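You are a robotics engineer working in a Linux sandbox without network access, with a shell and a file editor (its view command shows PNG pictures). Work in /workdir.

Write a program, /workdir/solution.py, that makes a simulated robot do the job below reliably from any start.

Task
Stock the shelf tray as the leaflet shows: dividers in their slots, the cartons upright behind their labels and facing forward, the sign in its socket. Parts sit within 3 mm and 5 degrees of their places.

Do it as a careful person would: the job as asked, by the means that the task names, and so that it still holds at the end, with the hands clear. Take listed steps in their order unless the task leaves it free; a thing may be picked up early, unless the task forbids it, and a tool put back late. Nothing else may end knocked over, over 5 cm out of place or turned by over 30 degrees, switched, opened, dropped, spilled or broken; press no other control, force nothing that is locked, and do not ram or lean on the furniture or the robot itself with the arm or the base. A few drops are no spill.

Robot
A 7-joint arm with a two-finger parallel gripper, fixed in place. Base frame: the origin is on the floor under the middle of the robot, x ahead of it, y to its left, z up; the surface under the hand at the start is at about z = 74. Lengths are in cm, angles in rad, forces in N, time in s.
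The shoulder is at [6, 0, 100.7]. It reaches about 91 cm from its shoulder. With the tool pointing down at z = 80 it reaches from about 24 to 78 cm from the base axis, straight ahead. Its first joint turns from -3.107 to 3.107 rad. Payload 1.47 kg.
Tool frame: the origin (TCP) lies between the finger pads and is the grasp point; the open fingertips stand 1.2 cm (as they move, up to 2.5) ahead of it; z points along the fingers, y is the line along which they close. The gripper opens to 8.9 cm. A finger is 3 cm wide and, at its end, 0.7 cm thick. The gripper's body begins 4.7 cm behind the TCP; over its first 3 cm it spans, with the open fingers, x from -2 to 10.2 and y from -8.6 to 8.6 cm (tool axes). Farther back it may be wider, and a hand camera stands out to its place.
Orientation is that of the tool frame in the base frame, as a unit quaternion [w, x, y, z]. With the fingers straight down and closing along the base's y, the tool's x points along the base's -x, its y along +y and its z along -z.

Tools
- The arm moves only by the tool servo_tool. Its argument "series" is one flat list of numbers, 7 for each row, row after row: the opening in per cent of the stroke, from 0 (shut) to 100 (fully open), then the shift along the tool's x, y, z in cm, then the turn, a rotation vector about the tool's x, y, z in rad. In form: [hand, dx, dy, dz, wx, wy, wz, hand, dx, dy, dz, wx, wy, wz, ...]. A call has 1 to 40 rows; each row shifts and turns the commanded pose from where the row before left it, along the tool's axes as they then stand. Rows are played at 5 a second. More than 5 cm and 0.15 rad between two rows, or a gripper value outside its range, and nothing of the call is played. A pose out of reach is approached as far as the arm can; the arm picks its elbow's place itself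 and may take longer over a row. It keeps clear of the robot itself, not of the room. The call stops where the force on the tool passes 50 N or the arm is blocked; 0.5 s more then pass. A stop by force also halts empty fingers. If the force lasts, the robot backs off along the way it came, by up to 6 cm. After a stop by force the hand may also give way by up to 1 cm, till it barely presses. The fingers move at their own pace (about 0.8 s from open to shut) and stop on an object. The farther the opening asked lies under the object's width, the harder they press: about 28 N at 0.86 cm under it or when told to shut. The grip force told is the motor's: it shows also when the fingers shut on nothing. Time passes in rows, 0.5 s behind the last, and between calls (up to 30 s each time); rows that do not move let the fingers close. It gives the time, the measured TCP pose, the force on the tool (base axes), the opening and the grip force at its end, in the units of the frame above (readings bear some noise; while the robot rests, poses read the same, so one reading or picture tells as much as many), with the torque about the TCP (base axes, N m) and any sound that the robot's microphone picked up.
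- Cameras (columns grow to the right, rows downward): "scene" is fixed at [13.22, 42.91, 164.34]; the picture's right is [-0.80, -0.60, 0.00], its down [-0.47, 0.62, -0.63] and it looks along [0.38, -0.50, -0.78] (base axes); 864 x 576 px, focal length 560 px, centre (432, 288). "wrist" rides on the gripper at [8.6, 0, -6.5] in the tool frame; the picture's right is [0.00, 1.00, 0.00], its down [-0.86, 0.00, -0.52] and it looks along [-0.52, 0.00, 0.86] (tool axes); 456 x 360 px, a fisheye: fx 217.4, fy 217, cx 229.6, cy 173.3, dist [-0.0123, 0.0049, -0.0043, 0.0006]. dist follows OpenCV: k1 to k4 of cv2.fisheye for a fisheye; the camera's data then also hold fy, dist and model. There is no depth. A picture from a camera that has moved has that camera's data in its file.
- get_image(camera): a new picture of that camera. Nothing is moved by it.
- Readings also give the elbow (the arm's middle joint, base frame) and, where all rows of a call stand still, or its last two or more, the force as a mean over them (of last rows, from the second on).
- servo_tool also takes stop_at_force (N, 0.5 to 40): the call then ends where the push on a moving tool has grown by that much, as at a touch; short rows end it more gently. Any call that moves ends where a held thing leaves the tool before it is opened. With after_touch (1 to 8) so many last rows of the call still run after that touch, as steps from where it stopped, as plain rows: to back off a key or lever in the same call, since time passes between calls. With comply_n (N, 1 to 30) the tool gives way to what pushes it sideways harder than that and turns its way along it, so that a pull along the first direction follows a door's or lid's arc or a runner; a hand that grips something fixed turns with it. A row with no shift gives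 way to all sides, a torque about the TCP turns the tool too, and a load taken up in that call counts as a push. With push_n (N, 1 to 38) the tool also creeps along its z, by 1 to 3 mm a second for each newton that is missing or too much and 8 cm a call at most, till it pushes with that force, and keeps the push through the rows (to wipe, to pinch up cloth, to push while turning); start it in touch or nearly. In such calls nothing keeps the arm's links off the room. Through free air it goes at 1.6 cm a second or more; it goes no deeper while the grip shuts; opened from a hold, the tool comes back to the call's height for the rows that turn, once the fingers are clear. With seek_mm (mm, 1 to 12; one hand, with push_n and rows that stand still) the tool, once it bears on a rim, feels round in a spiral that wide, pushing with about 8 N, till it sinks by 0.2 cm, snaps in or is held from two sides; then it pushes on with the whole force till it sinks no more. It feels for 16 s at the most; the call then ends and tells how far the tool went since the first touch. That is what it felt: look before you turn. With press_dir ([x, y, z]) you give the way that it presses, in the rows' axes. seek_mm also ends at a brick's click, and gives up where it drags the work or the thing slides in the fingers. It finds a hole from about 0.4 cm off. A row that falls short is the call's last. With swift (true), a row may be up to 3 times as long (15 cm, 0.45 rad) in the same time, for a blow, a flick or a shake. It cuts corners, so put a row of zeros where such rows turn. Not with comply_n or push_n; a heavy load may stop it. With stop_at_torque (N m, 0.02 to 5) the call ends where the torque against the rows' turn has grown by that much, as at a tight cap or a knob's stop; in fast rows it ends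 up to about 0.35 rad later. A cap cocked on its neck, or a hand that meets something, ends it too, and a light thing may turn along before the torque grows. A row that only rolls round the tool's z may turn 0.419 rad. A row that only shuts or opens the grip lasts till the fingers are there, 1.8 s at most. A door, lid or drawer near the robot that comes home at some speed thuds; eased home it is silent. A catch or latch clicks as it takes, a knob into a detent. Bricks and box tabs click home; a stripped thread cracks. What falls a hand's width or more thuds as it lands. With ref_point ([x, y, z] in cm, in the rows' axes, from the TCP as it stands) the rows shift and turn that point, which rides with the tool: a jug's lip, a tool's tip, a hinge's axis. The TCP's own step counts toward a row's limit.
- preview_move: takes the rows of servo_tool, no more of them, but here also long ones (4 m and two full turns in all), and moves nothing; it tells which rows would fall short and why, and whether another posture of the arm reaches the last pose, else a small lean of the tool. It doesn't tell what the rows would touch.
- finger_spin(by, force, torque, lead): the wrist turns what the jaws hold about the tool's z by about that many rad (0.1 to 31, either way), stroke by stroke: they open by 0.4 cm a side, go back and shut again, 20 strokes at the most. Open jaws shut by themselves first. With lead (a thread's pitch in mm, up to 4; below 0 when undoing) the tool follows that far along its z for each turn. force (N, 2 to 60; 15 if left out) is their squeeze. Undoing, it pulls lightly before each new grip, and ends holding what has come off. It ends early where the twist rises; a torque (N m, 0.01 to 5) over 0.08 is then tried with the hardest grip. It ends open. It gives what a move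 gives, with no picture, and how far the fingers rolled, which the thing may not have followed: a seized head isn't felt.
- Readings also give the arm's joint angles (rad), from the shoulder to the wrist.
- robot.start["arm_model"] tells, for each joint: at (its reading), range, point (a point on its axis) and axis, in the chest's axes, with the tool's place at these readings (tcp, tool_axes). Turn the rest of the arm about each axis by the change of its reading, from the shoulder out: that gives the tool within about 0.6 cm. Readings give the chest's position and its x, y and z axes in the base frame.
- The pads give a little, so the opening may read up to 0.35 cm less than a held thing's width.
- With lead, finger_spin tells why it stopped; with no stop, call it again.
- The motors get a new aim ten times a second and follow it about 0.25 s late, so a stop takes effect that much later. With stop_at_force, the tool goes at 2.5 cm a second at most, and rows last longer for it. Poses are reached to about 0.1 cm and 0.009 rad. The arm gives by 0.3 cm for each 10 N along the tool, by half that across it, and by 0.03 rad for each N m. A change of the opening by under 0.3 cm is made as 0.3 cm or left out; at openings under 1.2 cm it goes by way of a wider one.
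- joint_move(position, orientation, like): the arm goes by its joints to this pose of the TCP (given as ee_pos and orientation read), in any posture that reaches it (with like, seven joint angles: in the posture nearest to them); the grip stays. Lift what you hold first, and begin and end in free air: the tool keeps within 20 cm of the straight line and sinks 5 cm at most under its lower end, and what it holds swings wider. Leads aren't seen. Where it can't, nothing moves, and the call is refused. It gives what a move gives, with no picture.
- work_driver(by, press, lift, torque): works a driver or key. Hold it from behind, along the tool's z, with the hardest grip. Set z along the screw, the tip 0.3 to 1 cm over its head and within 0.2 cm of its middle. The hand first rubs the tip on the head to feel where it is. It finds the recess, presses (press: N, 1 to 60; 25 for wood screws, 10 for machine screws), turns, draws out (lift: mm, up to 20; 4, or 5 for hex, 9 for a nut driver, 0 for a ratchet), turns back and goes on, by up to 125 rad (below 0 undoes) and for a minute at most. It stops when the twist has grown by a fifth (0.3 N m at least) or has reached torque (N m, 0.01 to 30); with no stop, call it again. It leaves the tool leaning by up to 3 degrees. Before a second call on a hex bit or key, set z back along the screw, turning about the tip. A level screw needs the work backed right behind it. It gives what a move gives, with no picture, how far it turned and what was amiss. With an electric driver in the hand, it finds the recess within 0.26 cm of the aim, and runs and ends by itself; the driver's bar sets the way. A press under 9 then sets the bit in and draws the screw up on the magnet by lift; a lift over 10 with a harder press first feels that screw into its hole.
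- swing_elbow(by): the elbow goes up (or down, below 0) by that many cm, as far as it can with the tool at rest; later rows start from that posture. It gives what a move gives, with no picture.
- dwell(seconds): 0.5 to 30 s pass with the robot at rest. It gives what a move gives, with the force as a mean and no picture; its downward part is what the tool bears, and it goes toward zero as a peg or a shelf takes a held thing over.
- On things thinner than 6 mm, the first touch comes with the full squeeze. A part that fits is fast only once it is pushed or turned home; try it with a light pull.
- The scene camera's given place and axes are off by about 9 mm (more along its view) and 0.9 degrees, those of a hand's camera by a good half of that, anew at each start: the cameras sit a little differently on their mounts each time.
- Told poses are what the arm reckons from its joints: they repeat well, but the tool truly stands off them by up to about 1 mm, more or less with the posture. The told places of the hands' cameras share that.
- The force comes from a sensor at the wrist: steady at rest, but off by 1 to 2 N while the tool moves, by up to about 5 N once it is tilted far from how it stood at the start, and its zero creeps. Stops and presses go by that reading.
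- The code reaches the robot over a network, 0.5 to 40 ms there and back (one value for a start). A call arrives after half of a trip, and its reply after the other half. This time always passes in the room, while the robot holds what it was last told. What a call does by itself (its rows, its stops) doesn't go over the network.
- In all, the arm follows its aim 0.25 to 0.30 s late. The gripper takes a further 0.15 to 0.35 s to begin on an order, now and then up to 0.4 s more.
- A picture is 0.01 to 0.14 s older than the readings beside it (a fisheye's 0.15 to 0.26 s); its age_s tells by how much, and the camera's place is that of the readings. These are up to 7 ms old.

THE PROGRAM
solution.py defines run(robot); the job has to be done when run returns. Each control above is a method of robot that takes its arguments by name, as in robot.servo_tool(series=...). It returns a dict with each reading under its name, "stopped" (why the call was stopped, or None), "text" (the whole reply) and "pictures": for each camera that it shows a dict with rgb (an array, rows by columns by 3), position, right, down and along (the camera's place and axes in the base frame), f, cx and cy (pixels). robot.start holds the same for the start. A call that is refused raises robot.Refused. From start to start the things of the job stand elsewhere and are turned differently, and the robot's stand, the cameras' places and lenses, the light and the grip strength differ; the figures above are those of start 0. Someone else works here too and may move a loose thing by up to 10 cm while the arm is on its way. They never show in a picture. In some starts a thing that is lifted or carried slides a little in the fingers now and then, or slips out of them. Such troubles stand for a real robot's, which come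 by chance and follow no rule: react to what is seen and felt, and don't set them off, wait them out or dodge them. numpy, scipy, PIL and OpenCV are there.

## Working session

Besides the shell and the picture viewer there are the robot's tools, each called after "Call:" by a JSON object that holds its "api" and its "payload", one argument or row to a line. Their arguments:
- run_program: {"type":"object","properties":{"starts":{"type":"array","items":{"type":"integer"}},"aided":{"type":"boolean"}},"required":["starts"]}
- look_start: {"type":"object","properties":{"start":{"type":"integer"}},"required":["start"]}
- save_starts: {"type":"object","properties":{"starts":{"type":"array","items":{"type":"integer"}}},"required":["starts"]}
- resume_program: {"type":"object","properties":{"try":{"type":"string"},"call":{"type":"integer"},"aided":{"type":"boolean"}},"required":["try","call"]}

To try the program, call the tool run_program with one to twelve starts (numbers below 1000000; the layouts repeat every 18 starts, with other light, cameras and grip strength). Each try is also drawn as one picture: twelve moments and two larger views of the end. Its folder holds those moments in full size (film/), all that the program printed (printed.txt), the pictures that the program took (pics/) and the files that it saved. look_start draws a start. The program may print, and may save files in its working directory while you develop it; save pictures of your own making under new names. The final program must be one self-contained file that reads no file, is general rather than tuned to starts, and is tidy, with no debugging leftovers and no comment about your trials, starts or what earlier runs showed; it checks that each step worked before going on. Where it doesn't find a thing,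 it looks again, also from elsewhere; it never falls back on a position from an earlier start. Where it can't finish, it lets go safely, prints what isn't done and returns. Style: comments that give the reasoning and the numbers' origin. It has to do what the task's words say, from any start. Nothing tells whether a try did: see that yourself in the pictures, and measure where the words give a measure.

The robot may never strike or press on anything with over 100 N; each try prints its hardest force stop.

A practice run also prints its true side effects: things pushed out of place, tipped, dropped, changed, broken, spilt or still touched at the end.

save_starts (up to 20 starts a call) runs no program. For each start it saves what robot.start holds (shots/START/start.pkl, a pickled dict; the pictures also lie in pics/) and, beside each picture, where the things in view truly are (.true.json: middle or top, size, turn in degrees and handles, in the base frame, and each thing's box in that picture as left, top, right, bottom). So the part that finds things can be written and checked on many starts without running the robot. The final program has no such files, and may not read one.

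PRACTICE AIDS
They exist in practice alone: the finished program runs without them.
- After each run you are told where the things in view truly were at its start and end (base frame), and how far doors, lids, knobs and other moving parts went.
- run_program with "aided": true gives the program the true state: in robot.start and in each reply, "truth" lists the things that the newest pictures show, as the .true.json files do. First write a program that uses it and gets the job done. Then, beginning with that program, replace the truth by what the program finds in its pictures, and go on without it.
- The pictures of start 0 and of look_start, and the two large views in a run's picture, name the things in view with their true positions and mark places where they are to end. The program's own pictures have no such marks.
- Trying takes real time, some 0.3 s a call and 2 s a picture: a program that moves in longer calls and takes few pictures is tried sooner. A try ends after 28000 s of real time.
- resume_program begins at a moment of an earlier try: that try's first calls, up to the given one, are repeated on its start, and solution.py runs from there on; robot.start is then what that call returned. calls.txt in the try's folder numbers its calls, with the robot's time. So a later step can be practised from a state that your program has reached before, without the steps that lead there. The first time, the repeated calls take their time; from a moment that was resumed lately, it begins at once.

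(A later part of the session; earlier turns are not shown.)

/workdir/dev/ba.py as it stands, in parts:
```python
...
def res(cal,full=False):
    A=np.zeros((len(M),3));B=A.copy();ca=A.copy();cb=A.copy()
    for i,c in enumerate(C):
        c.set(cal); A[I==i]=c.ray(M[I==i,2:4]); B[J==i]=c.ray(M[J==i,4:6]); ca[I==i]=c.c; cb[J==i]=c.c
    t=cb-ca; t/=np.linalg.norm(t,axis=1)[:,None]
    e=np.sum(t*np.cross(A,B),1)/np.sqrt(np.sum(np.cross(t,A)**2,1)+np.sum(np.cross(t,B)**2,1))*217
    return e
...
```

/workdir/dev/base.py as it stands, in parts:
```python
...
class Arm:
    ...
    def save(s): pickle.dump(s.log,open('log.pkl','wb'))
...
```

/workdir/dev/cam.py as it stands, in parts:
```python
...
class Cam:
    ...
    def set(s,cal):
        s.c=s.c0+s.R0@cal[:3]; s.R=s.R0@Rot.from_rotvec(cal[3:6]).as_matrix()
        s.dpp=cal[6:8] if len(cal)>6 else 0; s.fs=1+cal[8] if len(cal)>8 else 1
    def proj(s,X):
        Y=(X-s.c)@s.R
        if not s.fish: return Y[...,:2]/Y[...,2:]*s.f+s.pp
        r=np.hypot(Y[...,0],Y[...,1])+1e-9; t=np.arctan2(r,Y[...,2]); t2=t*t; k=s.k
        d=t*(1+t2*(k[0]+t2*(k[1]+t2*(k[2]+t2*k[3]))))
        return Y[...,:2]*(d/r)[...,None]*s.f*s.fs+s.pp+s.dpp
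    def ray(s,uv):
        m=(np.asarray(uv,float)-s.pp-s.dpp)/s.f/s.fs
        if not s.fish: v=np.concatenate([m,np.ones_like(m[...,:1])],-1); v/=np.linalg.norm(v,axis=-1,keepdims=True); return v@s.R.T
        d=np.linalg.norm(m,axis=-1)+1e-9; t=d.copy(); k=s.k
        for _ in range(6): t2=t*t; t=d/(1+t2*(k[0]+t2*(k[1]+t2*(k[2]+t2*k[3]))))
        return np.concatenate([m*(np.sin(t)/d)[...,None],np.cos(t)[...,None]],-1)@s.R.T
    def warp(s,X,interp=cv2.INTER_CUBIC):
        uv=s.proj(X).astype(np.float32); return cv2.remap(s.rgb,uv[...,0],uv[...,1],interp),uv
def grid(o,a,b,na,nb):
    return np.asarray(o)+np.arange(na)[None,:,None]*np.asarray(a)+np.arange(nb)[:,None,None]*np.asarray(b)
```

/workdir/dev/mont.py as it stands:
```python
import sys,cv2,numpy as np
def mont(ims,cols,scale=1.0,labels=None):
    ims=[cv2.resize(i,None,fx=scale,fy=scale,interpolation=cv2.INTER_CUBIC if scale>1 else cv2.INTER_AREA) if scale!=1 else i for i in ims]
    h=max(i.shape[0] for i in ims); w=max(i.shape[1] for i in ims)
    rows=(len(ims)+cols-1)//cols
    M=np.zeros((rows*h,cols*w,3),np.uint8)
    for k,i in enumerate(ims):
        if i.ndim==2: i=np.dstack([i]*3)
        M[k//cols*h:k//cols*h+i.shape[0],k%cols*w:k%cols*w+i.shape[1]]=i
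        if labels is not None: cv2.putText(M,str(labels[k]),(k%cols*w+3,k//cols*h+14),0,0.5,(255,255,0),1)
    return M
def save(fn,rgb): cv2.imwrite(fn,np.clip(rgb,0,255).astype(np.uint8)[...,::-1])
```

```bash
cd /workdir; cat >> dev/ba.py <<'E'
e=res(np.load(sys.argv[1]+'/cal.npy')); print((abs(e)<1).sum(),np.std(e[abs(e)<1]))
E
python3 dev/ba.py runs/004_start5 | tail -1
cat > dev/t1.py <<'E'
import sys; sys.path.insert(0,'dev')
from cam import *; from mont import *; import pickle
L=pickle.load(open('runs/004_start5/log.pkl','rb')); cal=np.load('runs/004_start5/cal.npy'); C=[Cam(p,cal) for p in L[:-1]]
s=0.035
out=[]
for z,ids in ((76,[1,9,16,22]),(76.5,[1,9,16,22]),(77,[1,9,16,22]),(74.3,[1,9,16,22])):
    X=grid([62,9,z],[0,-s,0],[-s,0,0],860,760)
    out.append(np.mean([C[i].warp(X)[0] for i in ids],0).astype(np.uint8))
save('pics/a.png',mont(out,2))
E
python3 dev/t1.py
```

```text
1931 0.3577982975259496
```

View /workdir/pics/a.png

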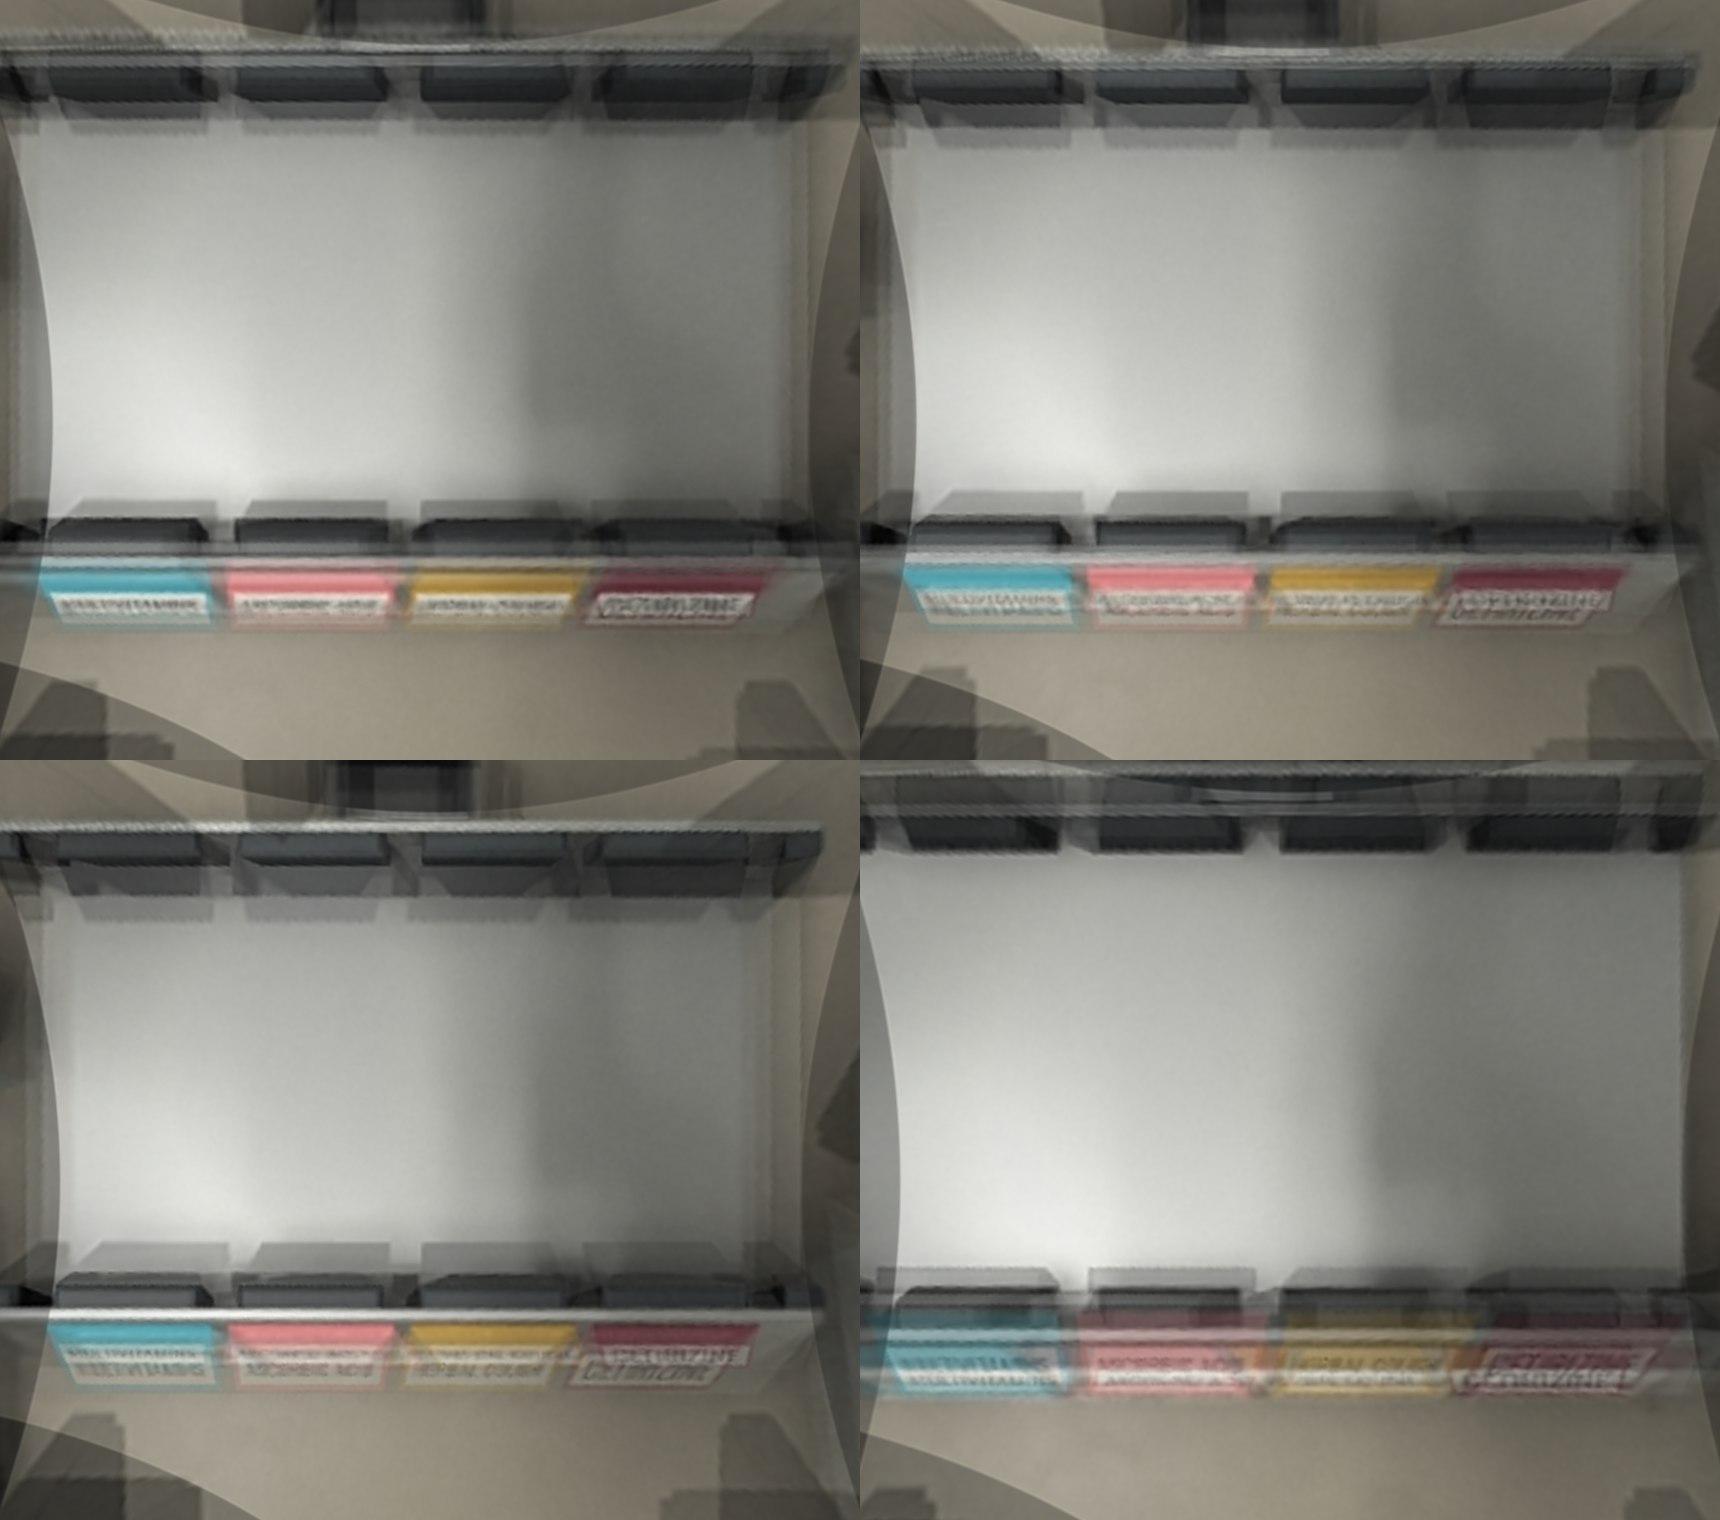

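```bash
cd /workdir; cat > dev/t1.py <<'E'
import sys; sys.path.insert(0,'dev')
from cam import *; from mont import *; import pickle
L=pickle.load(open('runs/004_start5/log.pkl','rb')); cal=np.load('runs/004_start5/cal.npy'); C=[Cam(p,cal) for p in L[:-1]]
def view(i,tgt,w,n=(600,380),up=(0,0,1)):
    c=C[i]; d=np.array(tgt)-c.c; D=np.linalg.norm(d); d/=D; r=np.cross(d,up); r/=np.linalg.norm(r); dn=np.cross(d,r); s=w/n[0]
    X=grid(np.array(tgt)-r*s*n[0]/2-dn*s*n[1]/2,r*s,dn*s,*n)
    im=c.warp(X)[0]; return (255*(im/255.)**0.55).astype(np.uint8)
V=[(4,[43,-5.3,76],9,(-1,0,0)),(5,[43,-11,76],9,(0,0,1)),(4,[43,-17,76],9,(0,0,1)),(7,[62,-5.3,76],9,(1,0,0)),(27,[61,-5.3,76],10,(0,0,1)),(14,[62,-5.3,76],9,(1,0,0)),(25,[59,-5.3,76],12,(0,0,1)),(27,[59,-17,76],8,(0,0,1)),(10,[42,-17,76],8,(0,0,1)),(11,[59,-17,76],8,(0,0,1)),(23,[42,6,76],8,(0,0,1)),(12,[42,1,76],10,(1,0,0))]
save('pics/a.png',mont([view(i,t,w,up=u) for i,t,w,u in V],3,1,[v[0] for v in V]))
E
python3 dev/t1.py
```

```text
(no output)
```

View /workdir/pics/a.png

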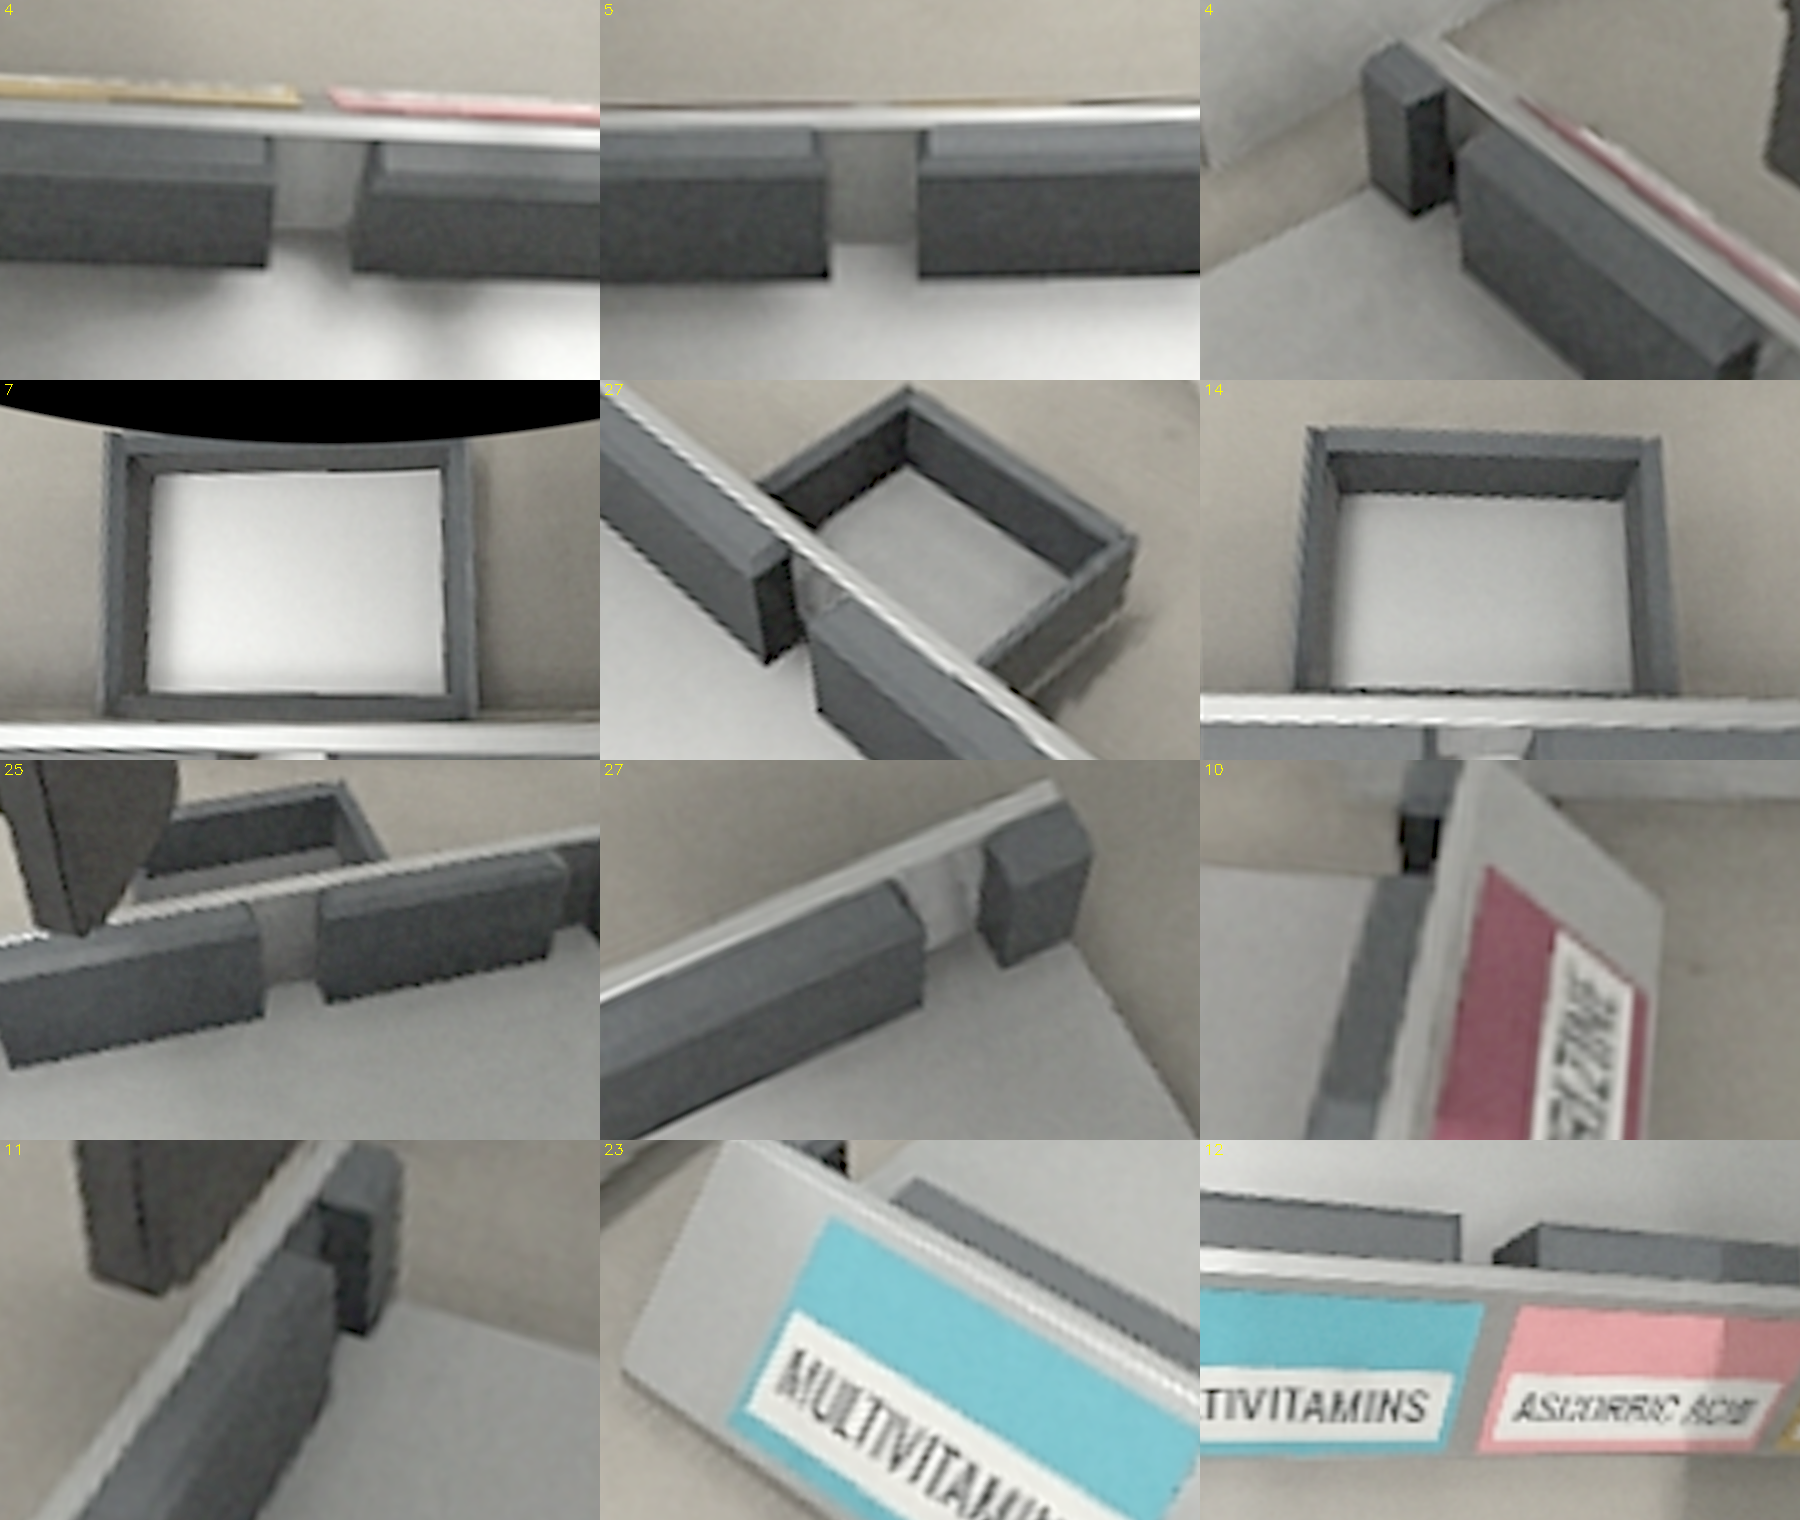

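```bash
cd /workdir; cat > dev/efit.py <<'E'
import sys; sys.path.insert(0,'dev')
from cam import *; from mont import *; import pickle
from scipy.spatial import ConvexHull
from scipy.optimize import least_squares
from scipy.ndimage import gaussian_filter1d
def box(x0,x1,y0,y1,z0,z1): return np.array([[x,y,z] for x in (x0,x1) for y in (y0,y1) for z in (z0,z1)],float)
def hidden(P,c,hulls):
    h=np.zeros(len(P),bool); d=c-P
    for E in hulls:
        num=-(P@E[:,:3].T+E[:,3]+0.015); den=d@E[:,:3].T
        with np.errstate(all='ignore'): t=num/den
        t0=np.where(den<0,t,-1e9).max(1); t1=np.where(den>0,t,1e9).min(1)
        h|=(np.maximum(t0,0)<np.minimum(t1,1))
    return h
def free(c,uv):
    return (np.linalg.norm(uv-c.pp,axis=-1)<222)&(uv[...,1]>6)&(uv[...,1]<315)&~((uv[...,1]>205)&(abs(abs(uv[...,0]-228)-135)<75))
def measure(c,P,T,r):
    uv=c.proj(P); t=c.proj(P+0.01*T)-uv; sc=np.linalg.norm(t,axis=1)/0.01; t/=np.linalg.norm(t,axis=1)[:,None]+1e-12; n=np.c_[-t[:,1],t[:,0]]
    s=np.arange(-r-2,r+2.01,0.25); im=c.rgb.astype(np.float32)
    pr=0
    for k in (-1.5,-.5,.5,1.5):
        Q=(uv[:,None]+n[:,None]*s[None,:,None]+k*t[:,None]).astype(np.float32)
        pr=pr+cv2.remap(im,Q[...,0],Q[...,1],cv2.INTER_CUBIC)/4
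    g=np.linalg.norm(gaussian_filter1d(pr,2.0,axis=1,order=1),axis=2)*4
    pk=np.zeros_like(g); pk[:,1:-1]=g[:,1:-1]*((g[:,1:-1]>=g[:,2:])&(g[:,1:-1]>g[:,:-2])); pk[:,abs(s)>r]=0
    i=np.clip((pk*np.exp(-0.5*(s/r)**2)).argmax(1),1,len(s)-2); a=np.arange(len(P))
    d=s[i]+0.25*0.5*(g[a,i-1]-g[a,i+1])/np.minimum(g[a,i-1]-2*g[a,i]+g[a,i+1],-1e-6)
    ok=(pk[a,i]>8)&free(c,uv)
    return uv+n*d[:,None],n,ok
def fit(C,model,p0,fix=(),rs=(5,3,2,1.5,1.2),cal=None,step=0.3,verbose=True,prior=0.3):
    names=[k for k in p0 if k not in fix]; p=dict(p0); ncal=0 if cal is None else 6
    for r in rs:
        E,S=model(p); H=[ConvexHull(s).equations for s in S]
        ln=np.linalg.norm(E[:,1]-E[:,0],axis=1); idx=[];fr=[]
        for i,l in enumerate(ln):
            n=max(1,int((l-0.3)/step)); idx+=[i]*n; fr+=list((0.15+(np.arange(n)+.5)/n*(l-.3))/l)
        idx=np.array(idx); fr=np.array(fr)[:,None]
        pts=lambda E:E[idx,0]*(1-fr)+E[idx,1]*fr
        P=pts(E); T=(E[idx,1]-E[idx,0])/ln[idx,None]; obs=[]
        for c in C:
            v=np.where(~hidden(P,c.c,H)&free(c,c.proj(P)))[0]
            if len(v)==0: obs.append((v,np.zeros((0,2)),np.zeros((0,2)))); continue
            m,n,ok=measure(c,P[v],T[v],r); obs.append((v[ok],m[ok],n[ok]))
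        x0=np.array([p[k] for k in names]+([] if cal is None else list(cal)))
        def res(x):
            P=pts(model({**p,**dict(zip(names,x))})[0]); o=[]
            for c,(v,m,n) in zip(C,obs):
                if ncal: c.set(x[-6:])
                o.append(np.sum((c.proj(P[v])-m)*n,1))
            return np.concatenate(o+[prior*(x-x0)])
        s=least_squares(res,x0,loss='cauchy',f_scale=r/4,x_scale='jac',max_nfev=12)
        res(s.x); p.update(zip(names,s.x))
        if ncal: cal=s.x[-6:]
        if verbose: print(r,len(s.fun),np.median(abs(s.fun)).round(3))
    return p,cal
def overlay(c,E,S,k=3):
    im=cv2.resize(c.rgb,None,fx=k,fy=k,interpolation=cv2.INTER_CUBIC); im=(255*(im/255.)**0.7).astype(np.uint8); H=[ConvexHull(s).equations for s in S]
    P=np.concatenate([np.linspace(a,b,max(2,int(np.linalg.norm(a-b)/0.12))) for a,b in E]); P=P[~hidden(P,c.c,H)]
    for u,v in ((c.proj(P)+0.5)*k-0.5).round().astype(int):
        if 0<=u<im.shape[1] and 0<=v<im.shape[0]: im[v,u]=(255,0,0); im[v-1,u]=(255,255,0)
    return im
def loop(*P): return [(P[i-1],P[i]) for i in range(len(P))]
def place(E,S,p,z=74):
    R=Rot.from_euler('z',p['a']).as_matrix(); t=np.array([p['x'],p['y'],z])
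    return np.array(E,float)@R.T+t,[s@R.T+t for s in S]
E
cat > dev/tray.py <<'E'
from efit import *
def model(p):
    g=type('g',(),p); E=[];S=[]
    sl=[g.s0,g.s1,0,g.s3,g.s4]; ends=[(sl[0]+g.sw/2,g.W)]+[(sl[i+1]+g.sw/2,sl[i]-g.sw/2) for i in range(4)]+[(-g.W,sl[4]-g.sw/2)]
    for s in (1,-1):
        S.append(box(s*g.L,s*(g.L+g.tw),-g.W,g.W,0,g.hw))
        E+=[((s*g.L,-g.W,g.hw),(s*g.L,g.W,g.hw))]
        if s>0: E+=[((s*(g.L+g.tw),-g.W,g.hw),(s*(g.L+g.tw),g.W,g.hw))]
        for k,(a,b) in enumerate(ends):
            S.append(np.r_[box(s*g.B,s*g.L,a,b,g.hf,g.hc),box(s*(g.B+g.cx),s*g.L,a+g.cy,b-g.cy,g.hb,g.hb)])
            if 0<k<5: E+=[((s*g.B,a,g.hf),(s*g.B,b,g.hf))]
            E+=[((s*g.B,a,g.hc),(s*g.B,b,g.hc)),((s*g.L,a+g.cy,g.hb),(s*g.L,b-g.cy,g.hb))]
            for y in (a,b):
                E+=[((s*g.B,y,g.hf),(s*g.B,y,g.hc)),((s*g.L,y,g.hf),(s*g.L,y,g.hc)),((s*g.B,y,g.hf),(s*g.L,y,g.hf))]
    for s in (1,-1): E+=[((-g.B,s*g.F,g.hf),(g.B,s*g.F,g.hf))]
    # label ramp
    top=np.array([g.rx1,0,g.rz1]); bot=np.array([g.rx0,0,g.rz0]); at=lambda y,f:bot+(top-bot)*f+[0,y,0]
    S.append(np.array([at(y,f) for y in (-g.W,g.W) for f in (0,1)]+[[-g.L,y,0] for y in (-g.W,g.W)]))
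    for i in range(4):
        m=(sl[i]+sl[i+1])/2; w=p[f'lw{i}']
        E+=loop(at(m-w,0),at(m+w,0),at(m+w,1),at(m-w,1))
        E+=[(at(m-w+.3,g.wf),at(m+w-.3,g.wf))]
    # socket
    E+=loop((g.k0,-g.kw+g.ky,g.hf),(g.k0,g.kw+g.ky,g.hf),(g.k1,g.kw+g.ky,g.hf),(g.k1,-g.kw+g.ky,g.hf))
    t=g.kt; y0,y1=-g.kw+g.ky,g.kw+g.ky
    E+=loop((g.k0-t,y0-t,g.kh),(g.k0-t,y1+t,g.kh),(g.k1+t,y1+t,g.kh),(g.k1+t,y0-t,g.kh))[0:1]+loop((g.k0-t,y0-t,g.kh),(g.k0-t,y1+t,g.kh),(g.k1+t,y1+t,g.kh),(g.k1+t,y0-t,g.kh))[2:]
    for a,b in (((g.k0,y0),(g.k0,y1)),((g.k1,y0),(g.k1,y1)),((g.k0,y0),(g.k1,y0)),((g.k0,y1),(g.k1,y1))): E.append(((*a,g.ki),(*b,g.ki)))
    S+=[box(g.k0-t,g.k0,y0-t,y1+t,0,g.ki),box(g.k1,g.k1+t,y0-t,y1+t,0,g.ki),box(g.k0,g.k1,y0-t,y0,0,g.ki),box(g.k0,g.k1,y1,y1+t,0,g.ki)]
    return place(E,S,p)
p0=dict(x=51.2,y=-5.2,a=0.0,L=8.3,tw=.3,hw=3.1,hf=.3,B=7.5,hc=2.4,hb=2.7,cx=.3,cy=.1,W=14.4,F=13.8,sw=1.4,s0=12.66,s1=6.33,s3=-6.33,s4=-12.66,
 rx1=-8.85,rz1=2.9,rx0=-10.7,rz0=0.6,lw0=2.9,lw1=2.9,lw2=2.9,lw3=2.9,wf=.55,k0=9.0,k1=12.5,kw=2.3,ky=0,kt=.35,kh=1.9,ki=1.6)
if __name__=='__main__':
    L=pickle.load(open('runs/004_start5/log.pkl','rb')); cal=np.load('runs/004_start5/cal.npy'); C=[Cam(p,cal) for p in L[:26]]
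    p,_=fit(C,model,p0,fix=[k for k in p0 if k not in 'x y a'.split()],rs=(6,4))
    p,_=fit(C,model,p,fix=('cx','cy'),rs=(6,4,3,2))
    p,cal=fit(C,model,p,fix=('cx','cy'),rs=(2,1.5,1.2),cal=cal)
    print({k:round(float(v),3) for k,v in p.items()},cal.round(4)); pickle.dump((p,cal),open('dev/tray.pkl','wb'))
    save('pics/a.png',mont([overlay(C[i],*model(p))[:750,200:1100] for i in (7,4,23,14)],2))
E
time python3 dev/tray.py
```

```text
6 19805 1.626
4 18553 1.202
6 19807 0.314
4 22149 0.24
3 22589 0.218
2 22425 0.202
2 22427 0.194
1.5 22000 0.182
1.2 21607 0.173
{'x': 51.142, 'y': -5.077, 'a': -0.0, 'L': 8.325, 'tw': -0.004, 'hw': 2.194, 'hf': -0.358, 'B': 7.497, 'hc': 2.025, 'hb': 2.2, 'cx': 0.3, 'cy': 0.1, 'W': 14.595, 'F': 14.529, 'sw': 1.279, 's0': 12.808, 's1': 6.411, 's3': -6.391, 's4': -12.785, 'rx1': -8.654, 'rz1': 2.198, 'rx0': -10.949, 'rz0': 0.117, 'lw0': 2.913, 'lw1': 2.906, 'lw2': 2.924, 'lw3': 2.907, 'wf': 0.469, 'k0': 9.004, 'k1': 12.689, 'kw': 2.43, 'ky': -0.001, 'kt': 0.296, 'kh': 1.438, 'ki': -0.354} [ 0.2133 -0.5782  1.0029 -0.014   0.0017 -0.0027]
real	0m16.812s
user	0m27.720s
sys	0m0.370s
```

View /workdir/pics/a.png

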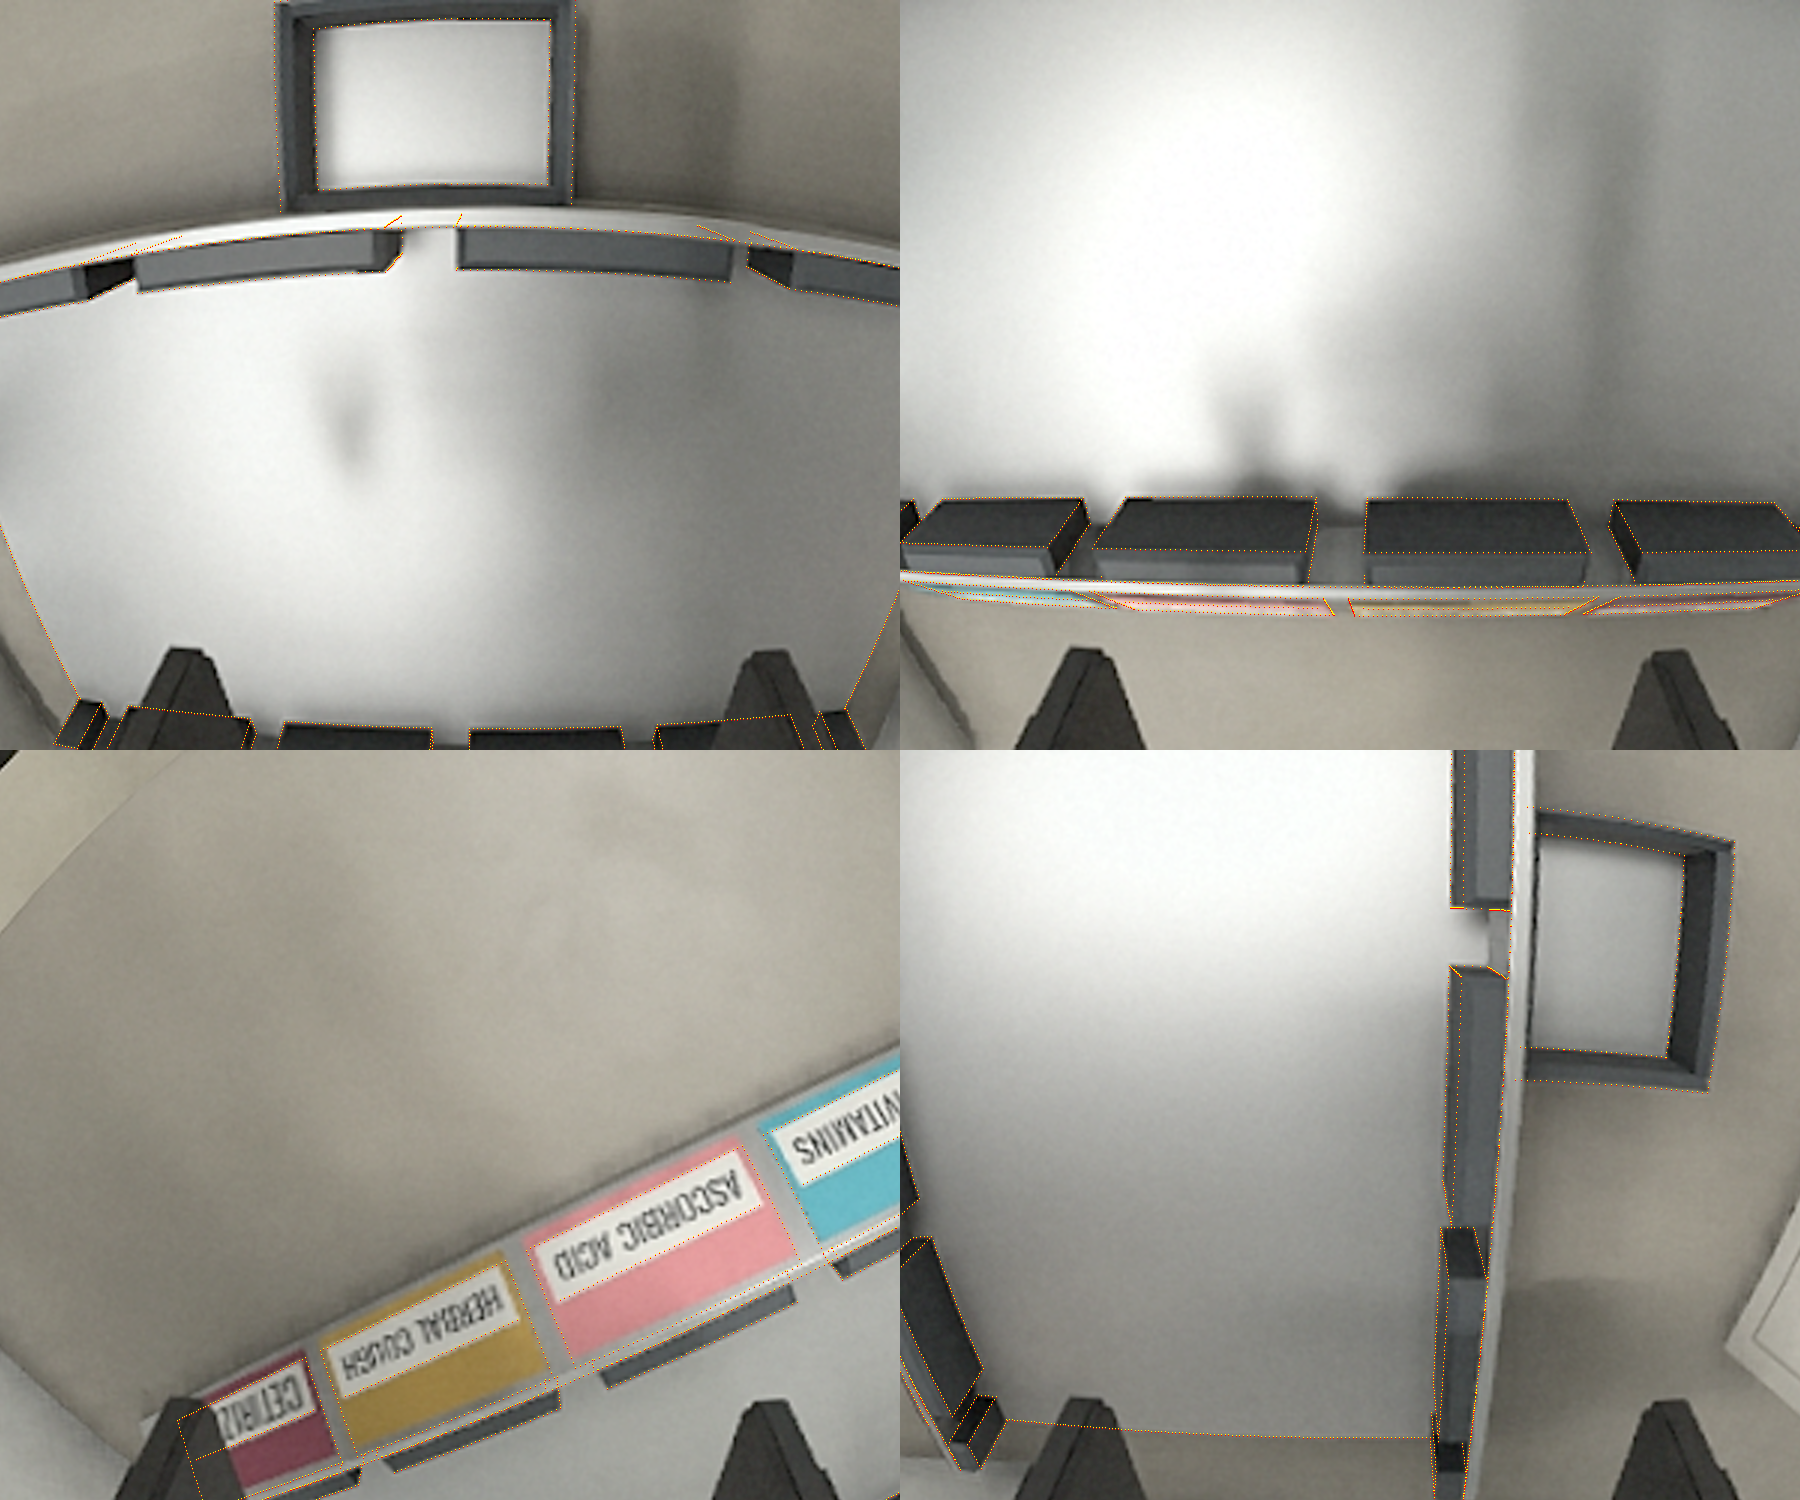

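```bash
cd /workdir; cat > dev/cart.py <<'E'
from efit import *
import tray
L=pickle.load(open('runs/004_start5/log.pkl','rb')); p,cal=pickle.load(open('dev/tray.pkl','rb'))
vert=np.array([0,-0.517,0.856]); cal0=np.load('runs/004_start5/cal.npy'); cal[:3]+=vert*(vert@(cal0[:3]-cal[:3]))
C=[Cam(q,cal) for q in L[:48]]
T={}
for q in L:
    for t in q['truth']: T[tuple(t['centre'])]=t
T=[t for t in T.values() if 'carton' in t['name']]
def solid(t): 
    w=t['size'][0]/2; return place([],[box(-w,w,-w,w,0,t['size'][2])],dict(x=t['centre'][0],y=t['centre'][1],a=np.radians(t['yaw']+90)))[1][0] if 0 else box(-w,w,-w,w,0,t['size'][2])@Rot.from_euler('z',t['yaw']+90,degrees=True).as_matrix().T+[*t['centre'][:2],74]
ims=[];lab=[]
for t in T:
    if t['centre'][1]<0 or t['centre'][0]>65: continue
    def model(p):
        w,d,h=p['w']/2,p['d']/2,p['h']
        E,S=place(loop((-d,-w,h),(-d,w,h),(d,w,h),(d,-w,h)),[box(-d,d,-w,w,0,h)],p)
        return E,S+[solid(o) for o in T if o is not t]
    p0=dict(x=t['centre'][0],y=t['centre'][1],a=np.radians(t['yaw']+90),w=t['size'][0],d=t['size'][1],h=t['size'][2])
    p,_=fit(C[38:46],model,p0,verbose=False,rs=(4,3,2,1.5))
    print(t['name'],t['centre'],t['yaw'],t['size'],{k:round(float(v if k!='a' else np.degrees(v)-90),2) for k,v in p.items()})
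    R=Rot.from_euler('z',p['a']).as_matrix(); o=np.array([p['x'],p['y'],74]); w=p['w']/2; h=p['h']; s=0.03
    H=[ConvexHull(solid(x)).equations for x in T if x is not t]
    row=[]
    faces=[((-w,w,h),(0,-1,0),(0,0,-1),h),((-w,-w,h),(1,0,0),(0,0,-1),h),((w,-w,h),(0,1,0),(0,0,-1),h),((w,w,h),(-1,0,0),(0,0,-1),h),((w,w,h),(0,-1,0),(-1,0,0),2*w)]
    for a,r,d,l in faces:
        X=grid(a,np.array(r)*s,np.array(d)*s,int(2*w/s),int(l/s))@R.T+o; n=R@np.cross(d,r)
        best=np.zeros(X.shape[:2]); out=np.zeros(X.shape,np.uint8)
        for c in C:
            im,uv=c.warp(X); v=c.c-X; D=np.linalg.norm(v,axis=-1); q=(v@n)/D**2.5*free(c,uv)
            if q.max()<=0: continue
            q=q*~hidden(X.reshape(-1,3),c.c,H).reshape(q.shape); m=q>best; out[m]=im[m]; best[m]=q[m]
        z=np.zeros((385,162,3),np.uint8); z[:out.shape[0],:out.shape[1]]=out; ims.append(z); lab.append('')
save('pics/a.png',mont(ims,10))
np.save('dev/cal5.npy',cal)
E
time python3 dev/cart.py
```

```text
multivitamin carton [52.9, 14.4, 79.5] -75.0 [4.5, 4.5, 11.0] {'x': 53.05, 'y': 14.36, 'a': -74.17, 'w': 4.46, 'd': 4.47, 'h': 10.97}
ascorbic acid carton [61.1, 38.7, 79.7] -90.0 [4.4, 4.4, 11.4] {'x': 61.26, 'y': 38.67, 'a': -89.74, 'w': 4.3, 'd': 4.33, 'h': 11.35}
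cough syrup carton [52.6, 27.5, 79.3] 10.0 [4.7, 4.7, 10.7] {'x': 52.72, 'y': 27.5, 'a': 10.3, 'w': 4.62, 'd': 4.65, 'h': 10.64}
allergy syrup carton [60.8, 25.2, 79.3] -110.0 [4.6, 4.6, 10.7] {'x': 60.93, 'y': 25.12, 'a': -109.69, 'w': 4.55, 'd': 4.56, 'h': 10.65}
allergy syrup carton [60.9, 17.7, 79.3] -75.0 [4.6, 4.6, 10.7] {'x': 61.03, 'y': 17.7, 'a': -75.1, 'w': 4.56, 'd': 4.56, 'h': 10.66}
real	0m27.440s
user	0m50.762s
sys	0m1.811s
```

View /workdir/pics/a.png

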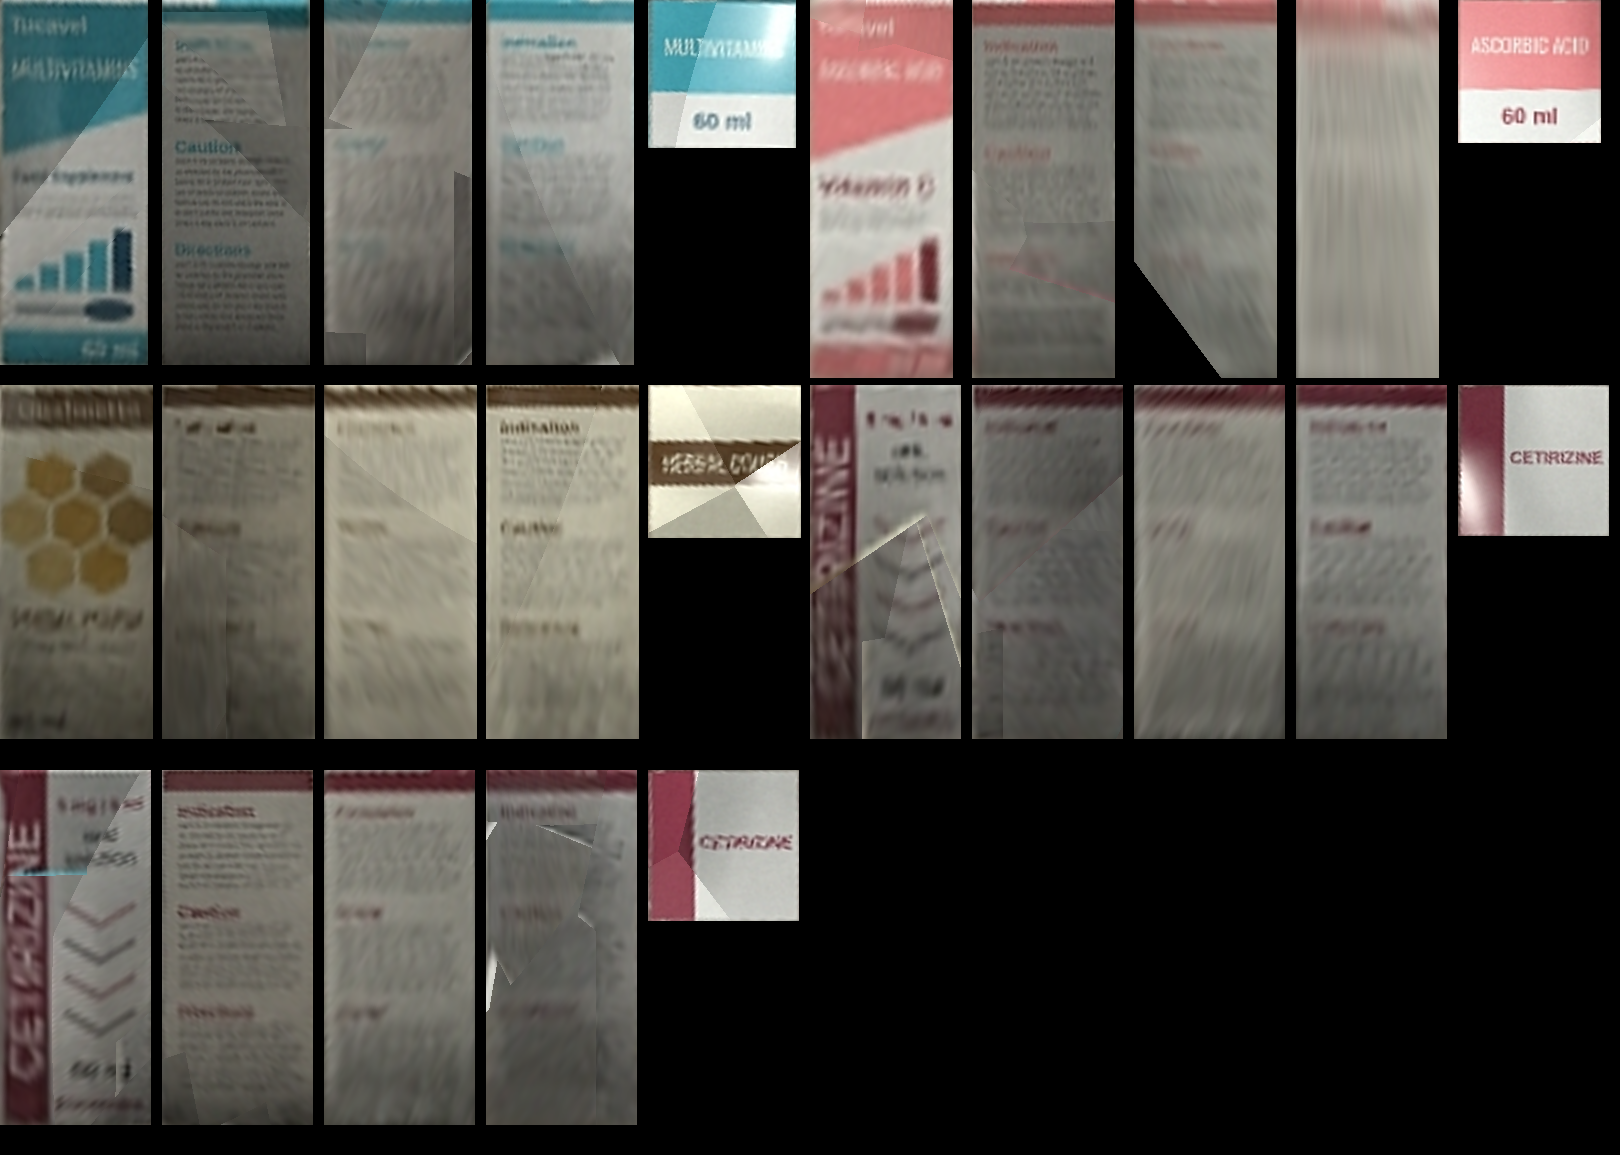

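```bash
cd /workdir
cat > dev/leaf.py <<'E'
from efit import *
from scipy.optimize import minimize
L=pickle.load(open('runs/004_start5/log.pkl','rb')); cal=np.load('dev/cal5.npy'); C=[Cam(q,cal) for q in L[:48]]
# triangulate drawing centre
def tri(obs):
    A=np.zeros((3,3));b=np.zeros(3)
    for i,uv in obs:
        d=C[i].ray(np.array(uv,float)); M=np.eye(3)-np.outer(d,d); A+=M;b+=M@C[i].c
    return np.linalg.solve(A,b)
P=tri([(26,(287,188)),(27,(754-456,207)),(28,(1081-912,199)),(29,(1628-1368,133))]); print(P)
def plane(x,s=0.05,n=(260,220)):
    R=Rot.from_euler('zy',[0,0]).as_matrix()
    R=Rot.from_euler('z',x[1]).as_matrix()@Rot.from_euler('y',x[2]).as_matrix()
    r=-R[:,1]; d=-R[:,2]; o=P+R[:,0]*x[0]-r*6.5-d*2
    return grid(o,r*s,d*s,*n)
ids=[26,27,28,29,30,31]
def cost(x):
    I=[cv2.GaussianBlur(C[i].warp(plane(x))[0].astype(np.float32).mean(2),(0,0),2)[30:190,40:220] for i in ids]; I=[(i-i.mean())/i.std() for i in I]
    return np.var(I,0).mean()
r=min((minimize(cost,[0,-.15,t],method='Nelder-Mead',options=dict(initial_simplex=np.array([0,-.15,t])+np.r_[np.zeros((1,3)),np.diag([.3,.1,.1])])) for t in (.4,.7)),key=lambda r:r.fun); print(r.x,r.fun)
X=plane(r.x,0.0125,(1040,880))
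I=[C[i].warp(X,cv2.INTER_LANCZOS4)[0].astype(np.float32) for i in ids[:4]]
ref=I[2].mean(2); out=[]
for im in I:
    m=np.zeros(ref.shape,np.uint8); m[100:800,120:920]=1
    _,W=cv2.findTransformECC(ref,im.mean(2),np.eye(2,3,dtype=np.float32),cv2.MOTION_AFFINE,(3,100,1e-6),m,9)
    out.append(cv2.warpAffine(im,W,ref.shape[::-1],flags=cv2.INTER_CUBIC|cv2.WARP_INVERSE_MAP))
M=np.mean(out,0); M=M+1.0*(M-cv2.GaussianBlur(M,(0,0),8)); save('pics/a.png',M*1.2); np.save('dev/leafM.npy',M)
X=plane(r.x,0.04,(1100,900))-plane(r.x,0.04,(2,2))[0,0]+plane(r.x,0.04,(2,2))[0,0]
dx=X[0,1]-X[0,0]; dy=X[1,0]-X[0,0]; X=X-dx*600-dy*620
print('corners?',X[0,0],X[-1,-1],dx/0.04,dy/0.04)
save('pics/b.png',C[30].warp(X)[0])
E
time python3 dev/leaf.py
```

```text
[73.55554818 -6.35177552 80.87343668]
[ 0.03050935 -0.19195723  0.52115691] 0.04848463088274002
corners? [ 92.49853348  21.03733513 104.10037915] [ 66.53676574 -18.69952302  72.91429379] [-0.19078054 -0.98163271  0.        ] [-0.48873902  0.09498654 -0.86724375]
real	0m10.055s
user	0m8.556s
sys	0m1.924s
```

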